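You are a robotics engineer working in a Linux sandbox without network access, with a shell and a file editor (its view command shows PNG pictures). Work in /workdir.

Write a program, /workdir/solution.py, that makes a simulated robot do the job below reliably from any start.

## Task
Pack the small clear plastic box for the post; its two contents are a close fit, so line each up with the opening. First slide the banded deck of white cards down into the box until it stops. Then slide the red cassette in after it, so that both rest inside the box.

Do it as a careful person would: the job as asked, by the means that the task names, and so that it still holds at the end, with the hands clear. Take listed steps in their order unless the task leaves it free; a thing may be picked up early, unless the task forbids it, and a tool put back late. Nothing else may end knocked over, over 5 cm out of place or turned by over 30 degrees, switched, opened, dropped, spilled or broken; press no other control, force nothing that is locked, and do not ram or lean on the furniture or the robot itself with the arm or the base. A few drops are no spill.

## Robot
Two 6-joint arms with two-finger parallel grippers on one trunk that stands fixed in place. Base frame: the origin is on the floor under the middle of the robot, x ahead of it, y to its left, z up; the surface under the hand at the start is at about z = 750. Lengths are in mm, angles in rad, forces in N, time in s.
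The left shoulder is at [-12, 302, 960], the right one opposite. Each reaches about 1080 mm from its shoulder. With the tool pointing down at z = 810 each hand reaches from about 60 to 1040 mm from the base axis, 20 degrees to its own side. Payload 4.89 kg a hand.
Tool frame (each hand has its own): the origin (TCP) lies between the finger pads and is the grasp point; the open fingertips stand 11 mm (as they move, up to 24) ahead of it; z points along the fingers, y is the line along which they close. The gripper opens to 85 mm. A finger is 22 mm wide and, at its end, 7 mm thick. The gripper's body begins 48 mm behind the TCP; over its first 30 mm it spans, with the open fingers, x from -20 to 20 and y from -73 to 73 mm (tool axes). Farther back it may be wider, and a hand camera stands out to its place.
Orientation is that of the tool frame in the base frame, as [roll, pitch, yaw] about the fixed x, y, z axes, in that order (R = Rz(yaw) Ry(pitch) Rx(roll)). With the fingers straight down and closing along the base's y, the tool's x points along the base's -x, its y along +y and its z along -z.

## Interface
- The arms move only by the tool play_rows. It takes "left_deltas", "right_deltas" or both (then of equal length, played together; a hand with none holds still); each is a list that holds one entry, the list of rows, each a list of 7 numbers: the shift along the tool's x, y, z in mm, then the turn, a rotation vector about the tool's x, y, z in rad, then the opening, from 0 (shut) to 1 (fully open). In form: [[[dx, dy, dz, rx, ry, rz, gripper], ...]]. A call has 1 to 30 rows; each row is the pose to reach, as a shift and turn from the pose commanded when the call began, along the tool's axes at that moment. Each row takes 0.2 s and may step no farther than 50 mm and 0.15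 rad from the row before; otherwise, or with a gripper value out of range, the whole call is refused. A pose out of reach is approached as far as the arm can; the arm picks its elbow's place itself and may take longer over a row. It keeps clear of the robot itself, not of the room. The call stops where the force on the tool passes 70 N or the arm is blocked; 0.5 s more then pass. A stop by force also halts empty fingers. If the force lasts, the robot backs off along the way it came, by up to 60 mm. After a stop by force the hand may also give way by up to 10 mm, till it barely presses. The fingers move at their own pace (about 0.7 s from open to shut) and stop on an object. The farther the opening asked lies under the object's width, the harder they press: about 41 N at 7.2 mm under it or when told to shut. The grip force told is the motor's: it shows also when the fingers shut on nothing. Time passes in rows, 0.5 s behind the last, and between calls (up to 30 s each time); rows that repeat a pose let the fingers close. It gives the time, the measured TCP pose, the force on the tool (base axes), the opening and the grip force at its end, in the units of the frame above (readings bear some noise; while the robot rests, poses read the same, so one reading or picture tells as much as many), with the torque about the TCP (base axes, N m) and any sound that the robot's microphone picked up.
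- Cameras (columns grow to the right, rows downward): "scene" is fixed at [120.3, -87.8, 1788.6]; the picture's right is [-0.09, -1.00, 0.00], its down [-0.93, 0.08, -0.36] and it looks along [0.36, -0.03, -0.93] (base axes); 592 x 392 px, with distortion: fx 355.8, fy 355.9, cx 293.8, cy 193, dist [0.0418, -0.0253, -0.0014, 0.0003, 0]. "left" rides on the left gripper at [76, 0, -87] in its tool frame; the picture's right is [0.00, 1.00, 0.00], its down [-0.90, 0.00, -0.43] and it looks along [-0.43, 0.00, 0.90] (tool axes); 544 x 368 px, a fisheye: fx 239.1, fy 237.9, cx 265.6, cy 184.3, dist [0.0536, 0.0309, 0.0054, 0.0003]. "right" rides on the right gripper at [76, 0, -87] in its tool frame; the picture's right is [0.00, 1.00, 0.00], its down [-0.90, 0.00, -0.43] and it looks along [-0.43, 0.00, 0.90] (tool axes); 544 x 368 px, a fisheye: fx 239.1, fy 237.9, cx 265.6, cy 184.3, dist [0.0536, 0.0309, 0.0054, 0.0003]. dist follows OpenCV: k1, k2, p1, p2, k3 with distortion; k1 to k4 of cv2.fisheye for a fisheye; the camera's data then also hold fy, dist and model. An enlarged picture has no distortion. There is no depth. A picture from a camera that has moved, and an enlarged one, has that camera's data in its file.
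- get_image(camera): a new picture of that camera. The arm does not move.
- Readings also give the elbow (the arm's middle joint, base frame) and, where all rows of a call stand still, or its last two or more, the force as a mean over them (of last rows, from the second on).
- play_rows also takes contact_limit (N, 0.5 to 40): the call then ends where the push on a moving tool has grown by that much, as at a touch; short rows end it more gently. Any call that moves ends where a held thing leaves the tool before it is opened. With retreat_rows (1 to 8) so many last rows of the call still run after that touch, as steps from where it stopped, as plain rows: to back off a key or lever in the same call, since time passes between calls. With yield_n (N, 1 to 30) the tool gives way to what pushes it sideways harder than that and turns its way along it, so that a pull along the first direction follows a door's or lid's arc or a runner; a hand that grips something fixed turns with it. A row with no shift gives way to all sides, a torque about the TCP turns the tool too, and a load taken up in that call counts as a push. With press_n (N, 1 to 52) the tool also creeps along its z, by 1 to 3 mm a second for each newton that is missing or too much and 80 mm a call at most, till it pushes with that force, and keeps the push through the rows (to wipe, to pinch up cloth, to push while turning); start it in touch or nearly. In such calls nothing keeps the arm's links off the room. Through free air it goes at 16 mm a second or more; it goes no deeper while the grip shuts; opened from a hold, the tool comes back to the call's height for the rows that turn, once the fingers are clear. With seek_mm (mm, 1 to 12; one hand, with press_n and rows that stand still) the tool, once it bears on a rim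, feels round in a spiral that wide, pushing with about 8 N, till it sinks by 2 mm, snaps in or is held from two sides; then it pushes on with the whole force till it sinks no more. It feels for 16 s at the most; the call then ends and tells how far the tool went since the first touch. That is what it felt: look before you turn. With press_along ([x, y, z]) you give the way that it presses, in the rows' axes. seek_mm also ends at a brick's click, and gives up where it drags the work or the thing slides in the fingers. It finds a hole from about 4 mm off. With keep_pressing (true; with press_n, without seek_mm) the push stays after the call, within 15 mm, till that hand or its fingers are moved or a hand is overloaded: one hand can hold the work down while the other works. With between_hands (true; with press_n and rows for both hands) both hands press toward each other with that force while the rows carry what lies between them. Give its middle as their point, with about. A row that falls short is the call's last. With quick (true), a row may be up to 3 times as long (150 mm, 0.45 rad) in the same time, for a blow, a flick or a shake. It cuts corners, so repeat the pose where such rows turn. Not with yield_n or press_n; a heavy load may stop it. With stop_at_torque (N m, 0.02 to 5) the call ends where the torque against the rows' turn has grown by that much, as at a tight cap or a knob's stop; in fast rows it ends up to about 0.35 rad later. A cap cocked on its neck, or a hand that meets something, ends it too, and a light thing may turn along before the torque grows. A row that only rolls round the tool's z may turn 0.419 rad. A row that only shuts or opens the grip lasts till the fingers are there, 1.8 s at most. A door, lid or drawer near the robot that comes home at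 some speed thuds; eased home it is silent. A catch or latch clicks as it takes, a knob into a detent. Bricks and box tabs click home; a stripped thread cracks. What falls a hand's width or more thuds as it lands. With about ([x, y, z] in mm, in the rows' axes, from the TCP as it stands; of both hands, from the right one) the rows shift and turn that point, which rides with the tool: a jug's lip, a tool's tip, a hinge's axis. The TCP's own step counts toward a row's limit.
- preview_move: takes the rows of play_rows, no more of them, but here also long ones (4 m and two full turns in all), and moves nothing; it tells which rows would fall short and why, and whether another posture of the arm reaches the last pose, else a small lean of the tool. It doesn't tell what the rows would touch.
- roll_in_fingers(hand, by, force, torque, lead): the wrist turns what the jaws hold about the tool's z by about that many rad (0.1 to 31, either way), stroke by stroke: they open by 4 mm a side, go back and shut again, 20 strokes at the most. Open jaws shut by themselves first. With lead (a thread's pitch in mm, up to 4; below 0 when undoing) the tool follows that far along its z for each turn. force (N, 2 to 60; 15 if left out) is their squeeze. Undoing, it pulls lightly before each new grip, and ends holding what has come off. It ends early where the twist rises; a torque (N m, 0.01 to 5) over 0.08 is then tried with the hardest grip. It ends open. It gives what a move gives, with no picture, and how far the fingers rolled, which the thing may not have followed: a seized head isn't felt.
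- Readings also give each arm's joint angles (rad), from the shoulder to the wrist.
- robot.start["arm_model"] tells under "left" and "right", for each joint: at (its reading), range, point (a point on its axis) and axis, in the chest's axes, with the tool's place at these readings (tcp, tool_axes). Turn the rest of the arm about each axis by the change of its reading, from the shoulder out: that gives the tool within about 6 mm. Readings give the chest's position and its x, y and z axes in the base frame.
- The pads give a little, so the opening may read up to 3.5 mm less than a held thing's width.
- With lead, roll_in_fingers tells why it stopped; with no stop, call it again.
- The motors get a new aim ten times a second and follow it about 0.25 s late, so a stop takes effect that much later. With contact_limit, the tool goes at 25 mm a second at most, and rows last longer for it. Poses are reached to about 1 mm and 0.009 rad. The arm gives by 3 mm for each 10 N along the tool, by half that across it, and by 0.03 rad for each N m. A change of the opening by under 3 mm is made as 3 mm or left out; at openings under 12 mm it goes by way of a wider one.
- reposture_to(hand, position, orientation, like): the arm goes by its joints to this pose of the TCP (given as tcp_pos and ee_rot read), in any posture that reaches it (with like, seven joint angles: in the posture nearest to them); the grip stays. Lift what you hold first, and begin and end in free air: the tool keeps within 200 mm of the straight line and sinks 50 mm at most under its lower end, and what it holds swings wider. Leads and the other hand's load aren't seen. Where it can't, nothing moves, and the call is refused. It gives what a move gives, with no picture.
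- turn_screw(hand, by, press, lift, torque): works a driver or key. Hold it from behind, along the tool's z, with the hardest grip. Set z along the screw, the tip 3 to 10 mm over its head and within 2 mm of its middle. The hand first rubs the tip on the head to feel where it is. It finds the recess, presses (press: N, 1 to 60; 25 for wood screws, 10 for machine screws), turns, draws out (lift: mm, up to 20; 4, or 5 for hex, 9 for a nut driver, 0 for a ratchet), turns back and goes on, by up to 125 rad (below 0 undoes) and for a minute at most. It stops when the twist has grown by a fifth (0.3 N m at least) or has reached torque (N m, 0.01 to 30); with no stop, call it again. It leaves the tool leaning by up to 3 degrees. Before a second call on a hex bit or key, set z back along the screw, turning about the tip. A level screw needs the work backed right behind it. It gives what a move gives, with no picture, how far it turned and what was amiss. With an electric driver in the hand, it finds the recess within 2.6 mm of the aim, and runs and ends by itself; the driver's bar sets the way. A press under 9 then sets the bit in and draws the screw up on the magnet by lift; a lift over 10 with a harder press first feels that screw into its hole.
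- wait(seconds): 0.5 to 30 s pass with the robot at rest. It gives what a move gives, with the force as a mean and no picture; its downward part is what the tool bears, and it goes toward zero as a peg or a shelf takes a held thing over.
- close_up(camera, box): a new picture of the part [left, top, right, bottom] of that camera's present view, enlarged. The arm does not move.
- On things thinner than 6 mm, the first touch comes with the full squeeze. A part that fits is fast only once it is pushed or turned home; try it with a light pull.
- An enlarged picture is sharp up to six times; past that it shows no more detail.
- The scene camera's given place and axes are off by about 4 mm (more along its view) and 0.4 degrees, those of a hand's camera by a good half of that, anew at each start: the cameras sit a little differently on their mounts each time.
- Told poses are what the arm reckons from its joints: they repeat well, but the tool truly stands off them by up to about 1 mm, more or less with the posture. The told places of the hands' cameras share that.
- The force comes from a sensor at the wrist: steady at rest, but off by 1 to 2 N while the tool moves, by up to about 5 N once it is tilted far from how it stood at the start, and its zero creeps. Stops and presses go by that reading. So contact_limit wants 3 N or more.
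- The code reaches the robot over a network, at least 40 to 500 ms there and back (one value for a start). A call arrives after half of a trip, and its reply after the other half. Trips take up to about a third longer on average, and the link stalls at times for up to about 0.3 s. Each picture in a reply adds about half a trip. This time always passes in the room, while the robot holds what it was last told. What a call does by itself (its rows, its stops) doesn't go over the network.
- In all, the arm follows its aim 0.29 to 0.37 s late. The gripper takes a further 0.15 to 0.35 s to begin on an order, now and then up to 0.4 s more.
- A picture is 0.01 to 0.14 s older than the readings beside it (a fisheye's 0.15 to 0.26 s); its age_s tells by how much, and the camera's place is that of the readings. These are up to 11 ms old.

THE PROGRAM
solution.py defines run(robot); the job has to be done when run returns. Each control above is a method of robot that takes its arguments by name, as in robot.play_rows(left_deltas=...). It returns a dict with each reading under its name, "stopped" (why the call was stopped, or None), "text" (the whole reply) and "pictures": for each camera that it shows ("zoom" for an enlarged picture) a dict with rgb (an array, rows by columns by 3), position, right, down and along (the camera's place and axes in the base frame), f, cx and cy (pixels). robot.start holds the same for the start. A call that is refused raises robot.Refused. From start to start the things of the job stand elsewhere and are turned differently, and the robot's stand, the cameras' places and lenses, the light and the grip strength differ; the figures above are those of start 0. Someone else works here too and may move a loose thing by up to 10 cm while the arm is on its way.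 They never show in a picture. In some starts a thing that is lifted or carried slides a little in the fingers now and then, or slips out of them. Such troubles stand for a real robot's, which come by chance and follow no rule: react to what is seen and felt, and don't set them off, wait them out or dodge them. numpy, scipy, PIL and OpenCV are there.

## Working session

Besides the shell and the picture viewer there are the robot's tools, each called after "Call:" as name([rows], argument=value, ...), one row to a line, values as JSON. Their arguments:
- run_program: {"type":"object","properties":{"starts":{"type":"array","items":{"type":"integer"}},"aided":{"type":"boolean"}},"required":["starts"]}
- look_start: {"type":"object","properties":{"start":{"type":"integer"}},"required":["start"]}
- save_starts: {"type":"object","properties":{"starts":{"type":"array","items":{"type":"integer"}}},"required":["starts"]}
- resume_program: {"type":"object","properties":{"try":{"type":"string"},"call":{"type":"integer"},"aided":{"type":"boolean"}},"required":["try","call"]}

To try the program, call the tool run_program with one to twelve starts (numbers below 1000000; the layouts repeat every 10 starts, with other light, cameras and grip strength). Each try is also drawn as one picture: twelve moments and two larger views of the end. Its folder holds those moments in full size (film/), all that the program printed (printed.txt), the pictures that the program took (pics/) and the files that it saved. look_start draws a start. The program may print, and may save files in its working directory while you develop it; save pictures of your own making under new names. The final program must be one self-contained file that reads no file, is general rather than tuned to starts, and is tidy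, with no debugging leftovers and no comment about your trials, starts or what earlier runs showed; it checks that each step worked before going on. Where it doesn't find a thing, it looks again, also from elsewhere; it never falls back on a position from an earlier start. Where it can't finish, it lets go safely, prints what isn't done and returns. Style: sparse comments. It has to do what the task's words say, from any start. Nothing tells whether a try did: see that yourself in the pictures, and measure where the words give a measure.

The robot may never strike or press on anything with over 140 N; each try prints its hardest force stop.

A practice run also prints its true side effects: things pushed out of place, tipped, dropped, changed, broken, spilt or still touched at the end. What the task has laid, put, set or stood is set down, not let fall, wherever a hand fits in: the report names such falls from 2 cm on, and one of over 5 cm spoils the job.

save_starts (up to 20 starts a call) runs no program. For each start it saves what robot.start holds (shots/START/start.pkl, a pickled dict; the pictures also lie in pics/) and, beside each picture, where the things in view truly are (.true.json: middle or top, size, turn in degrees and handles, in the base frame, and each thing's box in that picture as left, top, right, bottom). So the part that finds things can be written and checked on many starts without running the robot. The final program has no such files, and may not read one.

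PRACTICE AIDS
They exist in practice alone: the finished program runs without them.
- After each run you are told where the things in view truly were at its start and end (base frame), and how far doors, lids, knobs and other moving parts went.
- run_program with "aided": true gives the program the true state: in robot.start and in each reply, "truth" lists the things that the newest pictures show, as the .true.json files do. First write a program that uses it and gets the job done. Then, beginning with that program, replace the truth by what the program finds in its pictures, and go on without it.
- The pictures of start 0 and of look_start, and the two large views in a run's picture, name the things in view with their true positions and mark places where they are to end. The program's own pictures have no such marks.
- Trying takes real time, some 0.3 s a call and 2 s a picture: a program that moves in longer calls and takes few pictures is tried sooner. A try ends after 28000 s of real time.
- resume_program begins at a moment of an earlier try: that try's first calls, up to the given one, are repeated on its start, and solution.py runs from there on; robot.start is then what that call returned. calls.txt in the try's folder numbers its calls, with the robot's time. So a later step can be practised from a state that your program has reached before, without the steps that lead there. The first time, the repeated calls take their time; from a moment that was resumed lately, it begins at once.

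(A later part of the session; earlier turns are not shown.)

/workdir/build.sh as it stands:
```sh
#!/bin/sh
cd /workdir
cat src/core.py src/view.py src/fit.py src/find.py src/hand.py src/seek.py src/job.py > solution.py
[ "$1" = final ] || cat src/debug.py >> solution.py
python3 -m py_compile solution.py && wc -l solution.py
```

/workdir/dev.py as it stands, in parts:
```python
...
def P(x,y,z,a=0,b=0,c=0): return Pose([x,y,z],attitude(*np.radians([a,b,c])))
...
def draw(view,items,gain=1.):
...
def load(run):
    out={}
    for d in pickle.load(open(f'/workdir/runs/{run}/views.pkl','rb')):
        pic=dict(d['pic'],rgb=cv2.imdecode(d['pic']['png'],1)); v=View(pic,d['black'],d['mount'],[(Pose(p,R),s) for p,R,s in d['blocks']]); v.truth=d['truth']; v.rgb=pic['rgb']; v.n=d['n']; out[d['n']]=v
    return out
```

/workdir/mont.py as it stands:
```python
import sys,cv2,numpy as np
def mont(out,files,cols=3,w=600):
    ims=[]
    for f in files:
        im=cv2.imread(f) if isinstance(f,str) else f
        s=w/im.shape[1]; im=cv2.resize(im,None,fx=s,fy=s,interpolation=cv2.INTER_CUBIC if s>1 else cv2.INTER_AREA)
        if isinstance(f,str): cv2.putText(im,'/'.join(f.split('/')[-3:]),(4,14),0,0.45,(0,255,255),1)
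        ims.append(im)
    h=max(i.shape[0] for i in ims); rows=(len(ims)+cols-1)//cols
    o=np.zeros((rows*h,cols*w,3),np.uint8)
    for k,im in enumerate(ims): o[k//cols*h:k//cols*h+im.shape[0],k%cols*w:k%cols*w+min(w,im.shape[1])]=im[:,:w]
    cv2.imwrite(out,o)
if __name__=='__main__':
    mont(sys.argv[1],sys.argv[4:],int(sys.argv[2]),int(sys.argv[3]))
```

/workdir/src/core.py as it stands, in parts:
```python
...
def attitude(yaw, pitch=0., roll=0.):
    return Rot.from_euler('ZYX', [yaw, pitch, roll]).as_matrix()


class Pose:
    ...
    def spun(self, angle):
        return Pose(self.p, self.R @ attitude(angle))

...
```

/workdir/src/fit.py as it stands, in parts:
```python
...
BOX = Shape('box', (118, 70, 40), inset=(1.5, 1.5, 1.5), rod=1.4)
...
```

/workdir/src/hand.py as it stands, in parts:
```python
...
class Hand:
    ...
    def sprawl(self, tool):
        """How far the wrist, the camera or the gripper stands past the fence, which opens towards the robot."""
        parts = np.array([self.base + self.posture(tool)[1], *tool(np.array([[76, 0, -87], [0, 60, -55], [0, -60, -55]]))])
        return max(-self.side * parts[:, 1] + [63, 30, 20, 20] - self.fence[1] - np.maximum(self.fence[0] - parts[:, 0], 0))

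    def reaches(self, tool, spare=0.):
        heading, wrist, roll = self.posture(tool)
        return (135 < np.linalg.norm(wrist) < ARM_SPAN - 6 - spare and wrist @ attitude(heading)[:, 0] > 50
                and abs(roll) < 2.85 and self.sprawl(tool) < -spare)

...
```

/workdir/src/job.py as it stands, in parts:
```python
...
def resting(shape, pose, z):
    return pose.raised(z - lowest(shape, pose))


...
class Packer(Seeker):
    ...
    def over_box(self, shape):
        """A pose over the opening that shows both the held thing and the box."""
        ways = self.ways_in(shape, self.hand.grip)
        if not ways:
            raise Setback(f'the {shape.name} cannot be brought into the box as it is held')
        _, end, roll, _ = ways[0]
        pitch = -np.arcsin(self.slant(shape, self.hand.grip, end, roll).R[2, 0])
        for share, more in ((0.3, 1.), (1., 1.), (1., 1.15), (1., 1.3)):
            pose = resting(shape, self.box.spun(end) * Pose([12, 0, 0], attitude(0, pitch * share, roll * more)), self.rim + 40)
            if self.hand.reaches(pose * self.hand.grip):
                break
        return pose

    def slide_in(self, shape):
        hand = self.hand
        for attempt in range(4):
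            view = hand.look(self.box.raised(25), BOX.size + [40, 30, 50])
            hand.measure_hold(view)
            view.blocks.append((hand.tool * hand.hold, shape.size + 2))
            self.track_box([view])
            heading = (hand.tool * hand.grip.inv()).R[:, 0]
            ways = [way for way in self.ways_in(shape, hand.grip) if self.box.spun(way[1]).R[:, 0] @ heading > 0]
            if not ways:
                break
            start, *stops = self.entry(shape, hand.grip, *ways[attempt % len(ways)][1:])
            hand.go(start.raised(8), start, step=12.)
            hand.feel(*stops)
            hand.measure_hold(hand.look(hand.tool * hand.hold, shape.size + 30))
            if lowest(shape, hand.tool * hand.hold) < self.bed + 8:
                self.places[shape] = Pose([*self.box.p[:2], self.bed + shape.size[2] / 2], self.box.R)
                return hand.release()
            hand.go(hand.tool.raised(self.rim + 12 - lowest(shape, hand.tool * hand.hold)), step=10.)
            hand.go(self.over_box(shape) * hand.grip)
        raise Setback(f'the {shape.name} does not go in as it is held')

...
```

Call:
run_program(starts=[55,54], aided=true)

```text
start 55: the program ran to its end; ended at 227 s after 80 calls; force stops 0; side effects: none; picture: runs/012_start55/film.png
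truly, at the start (base frame, mm): banded card deck middle [783.0, 128.0, 755.0], turned 2.0 degrees; clear card box top [1062.0, -358.0, 784.0], turned -110.0 degrees; cassette middle [619.0, -390.0, 755.0], turned -66.0 degrees
truly, at the end (base frame, mm): banded card deck middle [1062.0, -360.0, 791.0], turned -113.0 degrees; clear card box top [1061.0, -360.0, 784.0], turned -111.0 degrees; cassette middle [1062.0, -356.0, 801.0], turned 69.0 degrees
truly, parts that move: laptop lid turns from 0 (shut) to 110 (open) degrees: -0 at the start, -0 to -0 on the way, -0 at the end; notebook cover turns from 0 (shut) to 178 (open) degrees: -0 at the start, -0 to -0 on the way, -0 at the end; fifth octave c key turns from 0 (shut) to 3 (open) degrees: -0 at the start, -0 to -0 on the way, -0 at the end; fourth octave a sharp key turns from 0 (shut) to 3 (open) degrees: -0 at the start, -0 to -0 on the way, -0 at the end; fourth octave b key turns from 0 (shut) to 3 (open) degrees: -0 at the start, -0 to -0 on the way, -0 at the end; fourth octave a key turns from 0 (shut) to 3 (open) degrees: -0 at the start, -0 to -0 on the way, -0 at the end; fourth octave g sharp key turns from 0 (shut) to 3 (open) degrees: -0 at the start, -0 to -0 on the way, -0 at the end; fourth octave g key turns from 0 (shut) to 3 (open) degrees: -0 at the start, -0 to -0 on the way, -0 at the end
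the deck is not where it was
the deck is in the box
the cassette is in the box

start 54: the program ran to its end; ended at 168 s after 75 calls; force stops 0; side effects: none; picture: runs/012_start54/film.png
truly, at the start (base frame, mm): banded card deck middle [467.0, -94.0, 755.0], turned 167.0 degrees; clear card box top [762.0, -358.0, 784.0], turned -110.0 degrees; cassette middle [344.0, -490.0, 755.0], turned -93.0 degrees; fourth octave f key middle [626.0, -35.0, 799.0], turned to -0.0 degrees (shut 0.0, open 3.0); fourth octave g key middle [628.0, -60.0, 799.0], turned to -0.0 degrees (shut 0.0, open 3.0); fourth octave e key middle [627.0, -15.0, 799.0], turned to -0.0 degrees (shut 0.0, open 3.0); fourth octave a key middle [629.0, -86.0, 799.0], turned to -0.0 degrees (shut 0.0, open 3.0); fourth octave f sharp key middle [660.0, -45.0, 804.0], turned to -0.0 degrees (shut 0.0, open 3.0); fourth octave b key middle [628.0, -111.0, 799.0], turned to -0.0 degrees (shut 0.0, open 3.0); fourth octave g sharp key middle [661.0, -72.0, 804.0], turned to -0.0 degrees (shut 0.0, open 3.0); fourth octave d key middle [628.0, 11.0, 799.0], turned to -0.0 degrees (shut 0.0, open 3.0); fourth octave d sharp key middle [659.0, -3.0, 804.0], turned to -0.0 degrees (shut 0.0, open 3.0); fourth octave a sharp key middle [661.0, -100.0, 804.0], turned to -0.0 degrees (shut 0.0, open 3.0); fourth octave c key middle [626.0, 37.0, 799.0], turned to -0.0 degrees (shut 0.0, open 3.0); fifth octave c key middle [637.0, -133.0, 799.0], turned to -0.0 degrees (shut 0.0, open 3.0); fourth octave c sharp key middle [659.0, 26.0, 804.0], turned to -0.0 degrees (shut 0.0, open 3.0)
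truly, at the end (base frame, mm): banded card deck middle [763.0, -354.0, 791.0], turned -109.0 degrees; clear card box top [761.0, -357.0, 784.0], turned -109.0 degrees; cassette middle [760.0, -359.0, 801.0], turned 70.0 degrees; mug middle [595.0, -380.0, 803.0], turned 110.0 degrees; first octave b key middle [617.0, 392.0, 799.0], turned to -0.0 degrees (shut 0.0, open 3.0); first octave a key middle [618.0, 417.0, 799.0], turned to -0.0 degrees (shut 0.0, open 3.0); second octave c key middle [619.0, 373.0, 799.0], turned to -0.0 degrees (shut 0.0, open 3.0); first octave g key middle [618.0, 443.0, 799.0], turned to -0.0 degrees (shut 0.0, open 3.0); first octave f key middle [616.0, 469.0, 799.0], turned to -0.0 degrees (shut 0.0, open 3.0); second octave d key middle [621.0, 346.0, 799.0], turned to -0.0 degrees (shut 0.0, open 3.0); first octave e key middle [617.0, 488.0, 799.0], turned to -0.0 degrees (shut 0.0, open 3.0); second octave e key middle [620.0, 320.0, 799.0], turned to -0.0 degrees (shut 0.0, open 3.0); second octave f key middle [619.0, 301.0, 799.0], turned to -0.0 degrees (shut 0.0, open 3.0); first octave a sharp key middle [651.0, 403.0, 804.0], turned to -0.0 degrees (shut 0.0, open 3.0); first octave g sharp key middle [650.0, 431.0, 804.0], turned to -0.0 degrees (shut 0.0, open 3.0); first octave d key middle [617.0, 514.0, 799.0], turned to -0.0 degrees (shut 0.0, open 3.0)
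truly, parts that move: fourth octave f key turns from 0 (shut) to 3 (open) degrees: -0 at the start, -0 to -0 on the way, -0 at the end; fourth octave g key turns from 0 (shut) to 3 (open) degrees: -0 at the start, -0 to -0 on the way, -0 at the end; fourth octave e key turns from 0 (shut) to 3 (open) degrees: -0 at the start, -0 to -0 on the way, -0 at the end; fourth octave a key turns from 0 (shut) to 3 (open) degrees: -0 at the start, -0 to -0 on the way, -0 at the end; fourth octave f sharp key turns from 0 (shut) to 3 (open) degrees: -0 at the start, -0 to -0 on the way, -0 at the end; fourth octave b key turns from 0 (shut) to 3 (open) degrees: -0 at the start, -0 to -0 on the way, -0 at the end; fourth octave g sharp key turns from 0 (shut) to 3 (open) degrees: -0 at the start, -0 to -0 on the way, -0 at the end; fourth octave d key turns from 0 (shut) to 3 (open) degrees: -0 at the start, -0 to -0 on the way, -0 at the end
the deck is in the box
the cassette is in the box
```

```bash
cd /workdir && cut -c1-215 runs/012_start55/log.txt | grep -v " 780 \| 110 "; grep -E "text|fence|survey|END" runs/012_start54/log.txt | cut -c1-200
```

```text
[10 t=8] fence (np.float64(587.0), np.float64(576.0))
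[14 t=37]   spot box #12,14 1 150 0.56(1060.5 -359.7 801.7 | 70.0 0.0 0.0) 0.37(1053.2 -379.9 801.5 | 70.0 0.0 0.0)
[14 t=37]   spot box #12,14 9 150 0.56(1060.5 -359.7 801.7 | 70.0 0.0 0.0) 0.56(1060.5 -359.7 801.7 | 70.0 0.0 0.0)
[14 t=37]   spot box #12,14 0 150 
[14 t=37] locate right box (1060.5 -359.7 801.7 | 70.0 0.0 0.0) sup 0.56 TRUE [1062.0, -358.0, 784.0] -110.0 
[26 t=65] survey (1061.7 -359.0 803.0 | 70.1 0.0 0.0) TRUE [1062.0, -358.0, 784.0] -110.0  mount [ 0.81  1.48 -1.06] [0.03 0.2  0.06]
[26 t=65] fence (np.float64(604.2118435911325), np.float64(596.8682527055747))
[30 t=77]   spot deck #28,30 1 150 0.81(782.6 127.1 756.3 | 1.9 -1.1 -0.8) 0.50(757.0 126.2 755.7 | -178.0 1.6 1.1)
[30 t=77] locate right deck (782.7 127.1 756.4 | 1.9 0.0 0.0) sup 0.80 TRUE [783.0, 128.0, 755.0] 2.0 0
[32 t=83] PRINT the deck is not where it was
[36 t=91]   spot deck #34,36 1 150 0.83(702.2 118.7 756.8 | 3.0 -1.4 0.1) 0.83(702.2 118.7 756.8 | 3.0 -1.4 0.1)
[36 t=91] locate right deck (702.2 118.6 756.5 | 2.9 0.0 0.0) sup 0.83 TRUE [702.0, 120.0, 755.0] 3.0 0
[40 t=104] feel False (663.0 116.9 773.9 | 2.9 0.3 0.2) goal (662.9 117.0 773.5 | 3.0 0.0 0.0) [-0.9, -0.2, 0.5] wrist [ 651.  -51. 1016.]
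[43 t=108] hold #43 sup 0.78 grip (-40.3 0.5 17.3 | -0.2 0.1 -0.0) item (703.2 118.7 766.0 | 3.3 0.2 0.2) low 760.2 TRUE [703.0, 119.0, 765.0] 3.0 0
[43 t=108] via [703. 119. 766.] [ 620. -100.  750.] [1058. -370.  902.]
[46 t=119] hold #46 sup 0.75 grip (-40.3 0.3 16.6 | -0.4 0.1 0.0) item (1057.1 -371.0 903.1 | -109.9 28.7 24.0) low 864.3 TRUE [1058.0, -370.0, 902.0] -110.0 37
[46 t=119] track #46 (1059.8 -361.5 803.0 | 69.5 0.0 0.0) sup 0.45 TRUE [1062.0, -358.0, 784.0] -110.0 
[48 t=128]   STOP stopped in row 29 (right hand): touch [1061.9, -337.6, 857.9] [-0.9, -0.6, 1.4] 58.1
[48 t=128] feel True (1061.9 -337.6 857.9 | -110.9 29.8 20.8) goal (1062.1 -337.3 856.5 | -110.9 29.8 20.8) [-0.9, -0.6, 1.4] wrist [ 836. -532. 1006.]
[49 t=128] hold #49 sup 0.66 grip (-40.3 0.2 16.6 | -0.6 -0.0 0.2) item (1057.8 -365.2 824.5 | -110.3 29.6 21.0) low 786.3 TRUE [1058.0, -364.0, 823.0] -111.0 35
[55 t=141]   spot deck #53,55 1 150 0.68(1062.4 -361.0 791.5 | -111.9 -0.4 0.9) 0.51(1055.8 -358.4 790.9 | -111.0 -0.4 8.4)
[55 t=141] locate right deck (1062.2 -360.9 791.7 | -111.8 0.0 0.0) sup 0.68 TRUE [1062.0, -360.0, 791.0] -112.0 0
[55 t=141] track #53,55 (1061.3 -361.1 802.9 | 69.3 0.0 0.0) sup 0.57 TRUE [1062.0, -360.0, 784.0] -111.0 
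[55 t=141] inside True (0.5 -0.8 -11.2 | 178.9 0.0 0.0) dz 0.3
[59 t=152]   spot cassette #57,59 1 150 0.81(618.8 -391.1 755.7 | -65.8 1.3 0.3) 0.81(618.8 -391.1 755.7 | -65.8 1.3 0.3)
[59 t=152] locate right cassette (618.8 -391.0 755.5 | -65.9 0.0 0.0) sup 0.81 TRUE [619.0, -390.0, 755.0] -66.0 0
[64 t=169] feel False (634.4 -425.6 771.1 | 114.1 0.1 -0.1) goal (634.3 -425.1 770.7 | 114.3 0.0 0.0) [-0.6, 0.3, 1.5] wrist [ 504. -531. 1013.]
[67 t=173] hold #67 sup 0.72 grip (-41.0 -0.3 16.6 | 0.1 0.0 -0.5) item (617.9 -388.6 763.9 | -66.0 -0.2 -0.4) low 758.7 TRUE [619.0, -390.0, 764.0] -66.0 0
[67 t=173] via [ 618. -389.  764.] [ 880. -260.  750.] [1057. -372.  895.]
[70 t=185] hold #70 sup 0.72 grip (-40.2 0.3 15.5 | -0.1 0.6 -0.6) item (1056.0 -371.7 897.1 | 69.2 -19.9 -21.5) low 865.0 TRUE [1057.0, -370.0, 896.0] 69.0 29
[70 t=185] track #70 (1061.2 -362.0 802.8 | 69.4 0.0 0.0) sup 0.59 TRUE [1062.0, -360.0, 784.0] -111.0 
[72 t=194]   STOP stopped in row 24 (right hand): touch [1065.8, -331.0, 861.2] [-0.4, 0.0, 0.4] 63.6
[72 t=194] feel True (1065.8 -331.0 861.2 | -110.4 21.5 20.2) goal (1066.5 -331.0 856.5 | -110.4 21.6 20.4) [-0.4, 0.0, 0.4] wrist [ 855. -504. 1029.]
[73 t=194] hold #73 sup 0.68 grip (-39.8 -0.2 15.1 | -0.1 0.7 -0.8) item (1059.7 -363.1 833.9 | 69.4 -20.8 -20.9) low 801.4 TRUE [1060.0, -361.0, 833.0] 69.0 29
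[79 t=206]   spot cassette #77,79 1 150 0.58(1061.6 -356.9 803.1 | 68.5 1.0 0.4) 0.39(1043.0 -349.7 803.2 | -111.2 -0.3 -2.1)
[79 t=206]   spot cassette #77,79 9 150 0.42(1053.4 -356.7 827.6 | 68.7 0.3 -3.5) 0.34(1057.5 -353.3 785.4 | 69.6 -4.6 9.6)
[79 t=206]   spot cassette #77,79 64 150 0.58(1061.9 -356.9 802.6 | 69.2 -0.2 0.2) 0.49(1066.3 -358.7 804.3 | 68.5 0.3 -22.4)
[79 t=206] locate right cassette (1062.2 -357.0 802.1 | 69.0 0.0 0.0) sup 0.60 TRUE [1062.0, -356.0, 801.0] 69.0 0
[79 t=206] track #77,79 (1059.9 -361.1 803.0 | 68.8 0.0 0.0) sup 0.53 TRUE [1061.0, -360.0, 784.0] -111.0 
[79 t=206] inside True (4.6 -0.7 -0.9 | 0.2 0.0 0.0) dz 0.4
[80 t=226] PRINT the deck is in the box
[80 t=226] PRINT the cassette is in the box
[80 t=226] END real 239 cpu 38
[10 t=8] fence (np.float64(287.0), np.float64(580.0))
[28 t=59] survey (761.7 -359.3 801.7 | 70.0 0.0 0.0) TRUE [762.0, -358.0, 784.0] -110.0  mount [-0.53  0.24 -1.8 ] [0.1  0.19 0.1 ]
[28 t=59] fence (np.float64(304.90713993918905), np.float64(593.364901778609))
[75 t=168] END real 190 cpu 22
```

View /workdir/runs/012_start55/film.png

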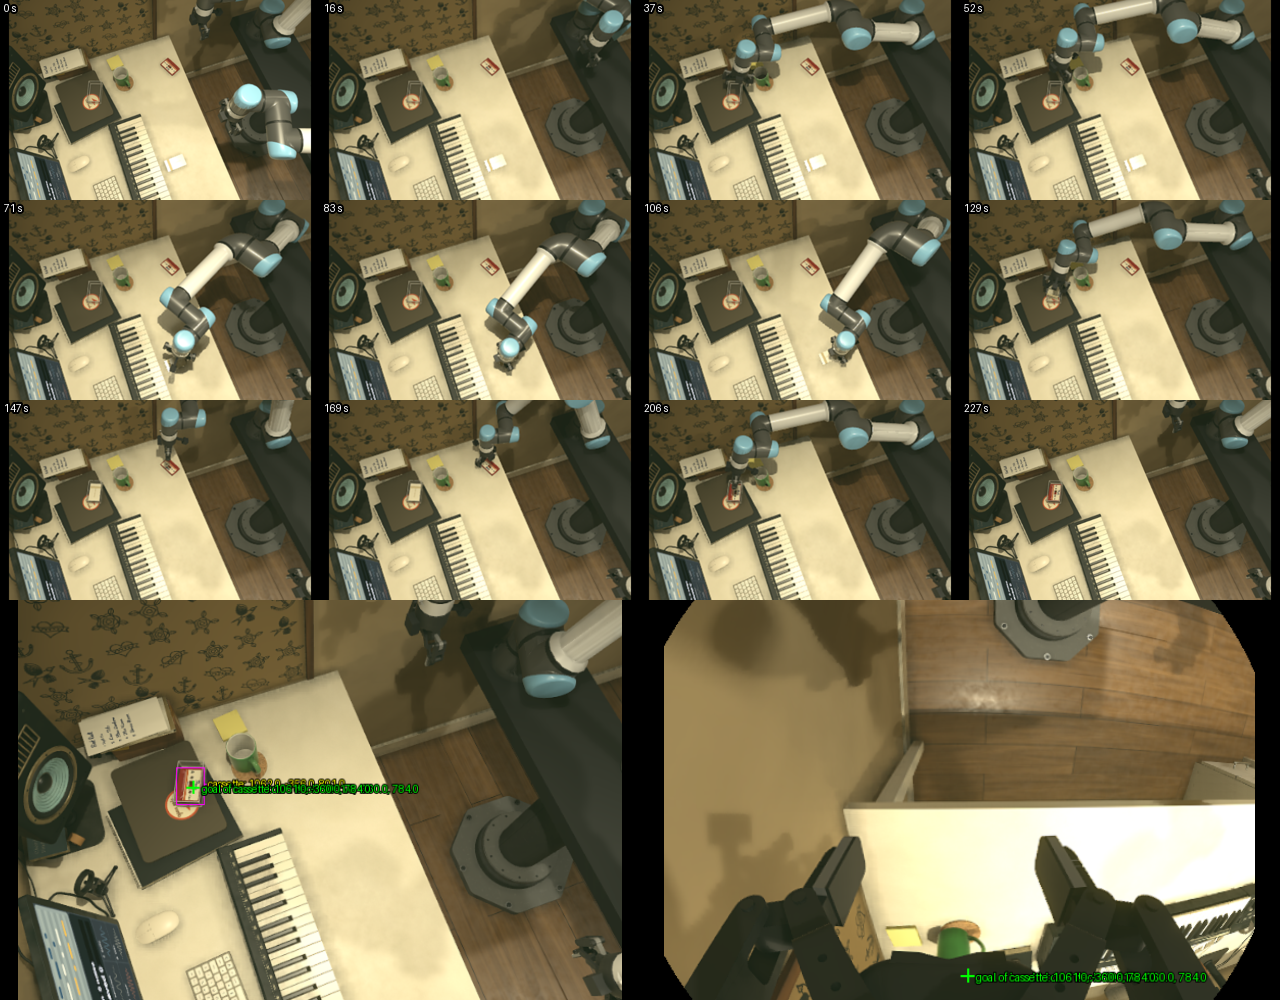

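```bash
cd /workdir && cat > t6.py <<'E'
from dev import *
V=load('012_start55')
B=P(1061.7,-359,803,70.1); B2=P(1061.3,-361.1,802.9,69.3)
ims=[draw(V[46],[(BOX,B)]),draw(V[49],[(BOX,B)]),draw(V[70],[(BOX,B2)]),draw(V[73],[(BOX,B2)]),draw(V[77],[(BOX,B2)]),draw(V[79],[(BOX,B2)])]
mont('/tmp/a.png',ims,3,620)
E
python3 t6.py
```

```text
(no output)
```

View /tmp/a.png

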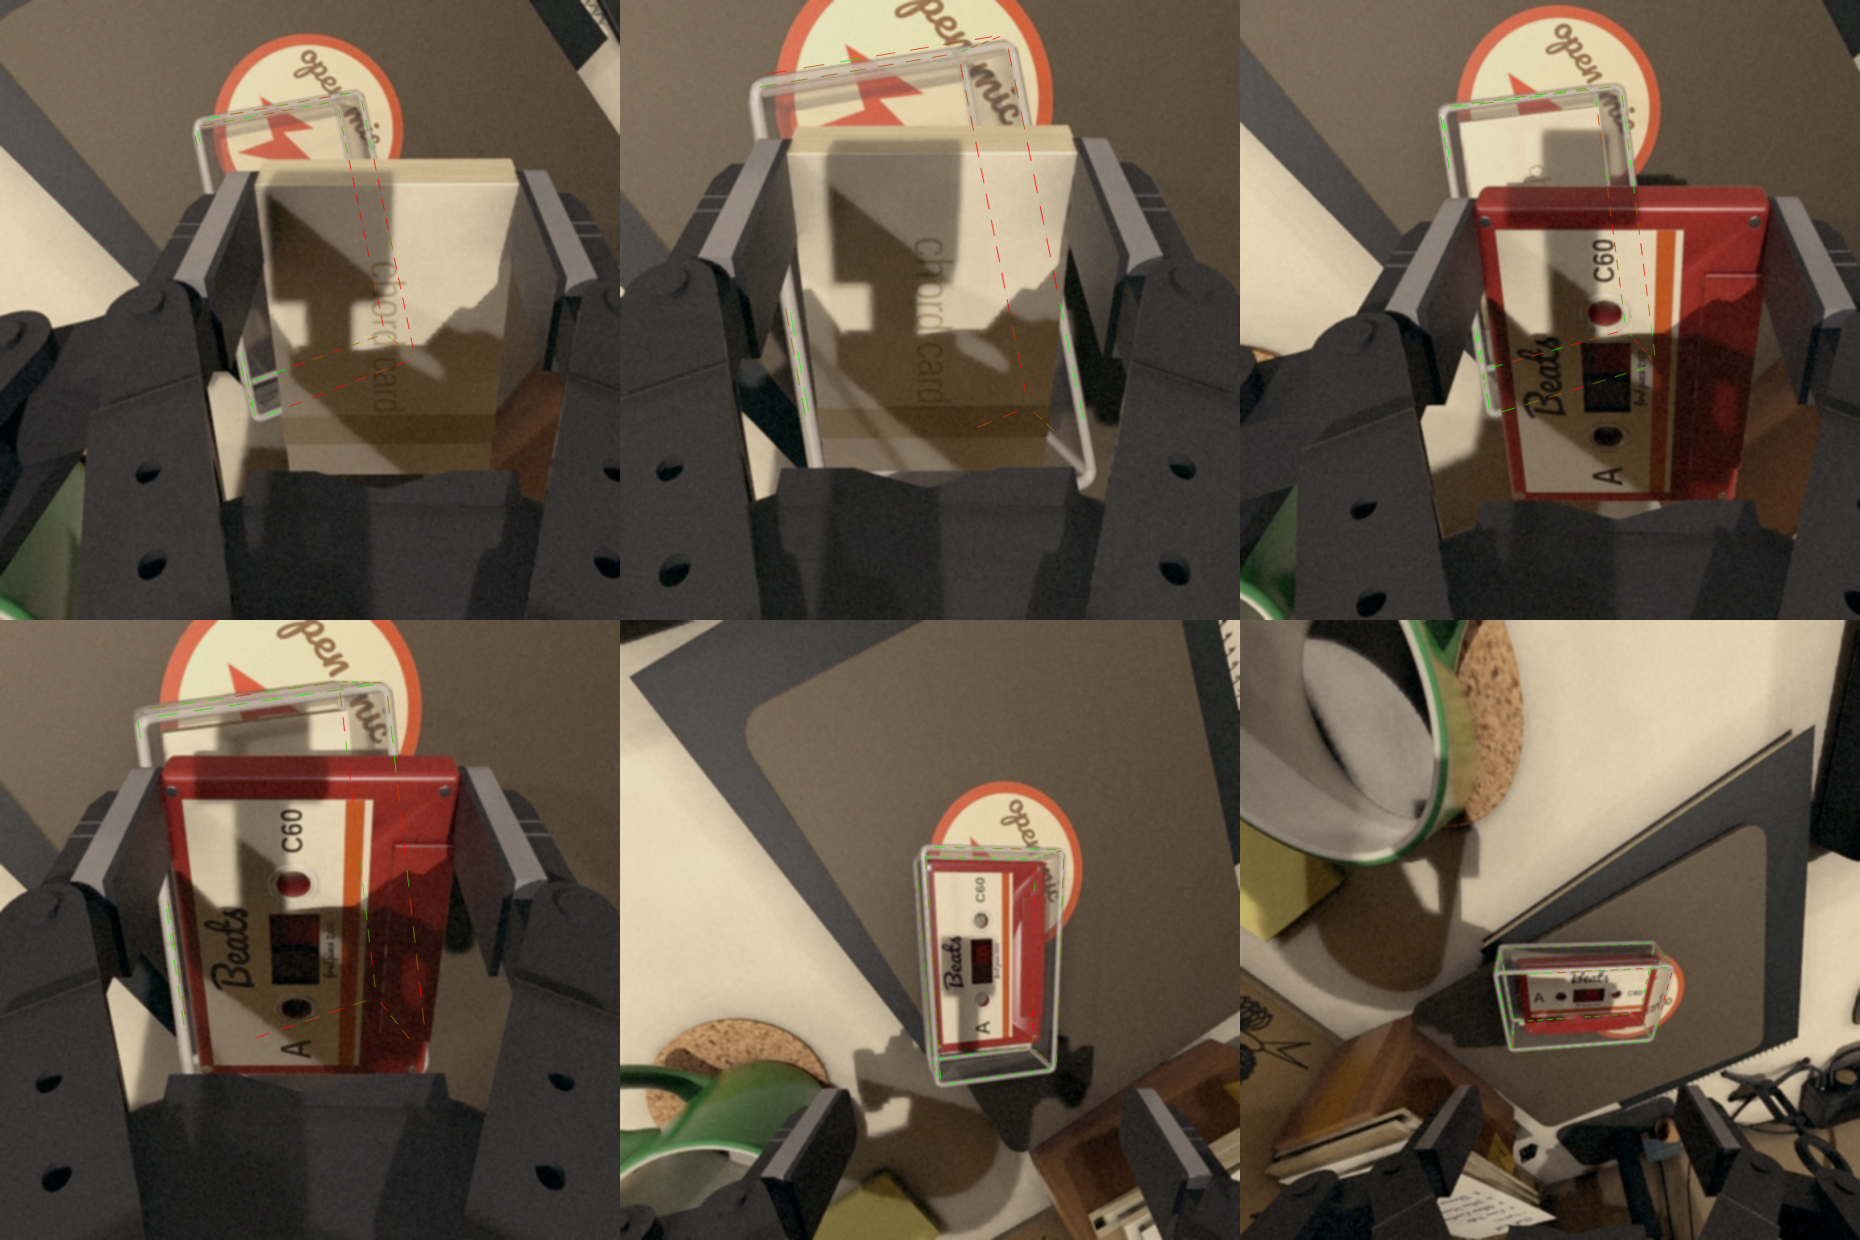

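```bash
cd /workdir && python3 - <<'E'
def sub(f,a,b):
    s=open(f).read(); assert s.count(a)==1,(f,a,s.count(a)); open(f,'w').write(s.replace(a,b))
j='src/job.py'
s=open(j).read()
a=s.index('        _, end, roll, _ = ways[0]'); b=s.index('    def slide_in')
s=s[:a]+'''        _, end, roll, side = ways[0]
        for more in np.arange(0, 0.4, 0.03):
            pose = resting(shape, self.box.spun(end) * Pose([22, 0, 0], attitude(0, 0.14, roll + side * more)), self.rim + 40)
            if self.hand.reaches(pose * self.hand.grip):
                break
        return pose

'''+s[b:]
open(j,'w').write(s)
sub('src/hand.py','[63, 30, 20, 20]','[65, 30, 20, 20]')
E
./build.sh
```

```text
1034 solution.py
```

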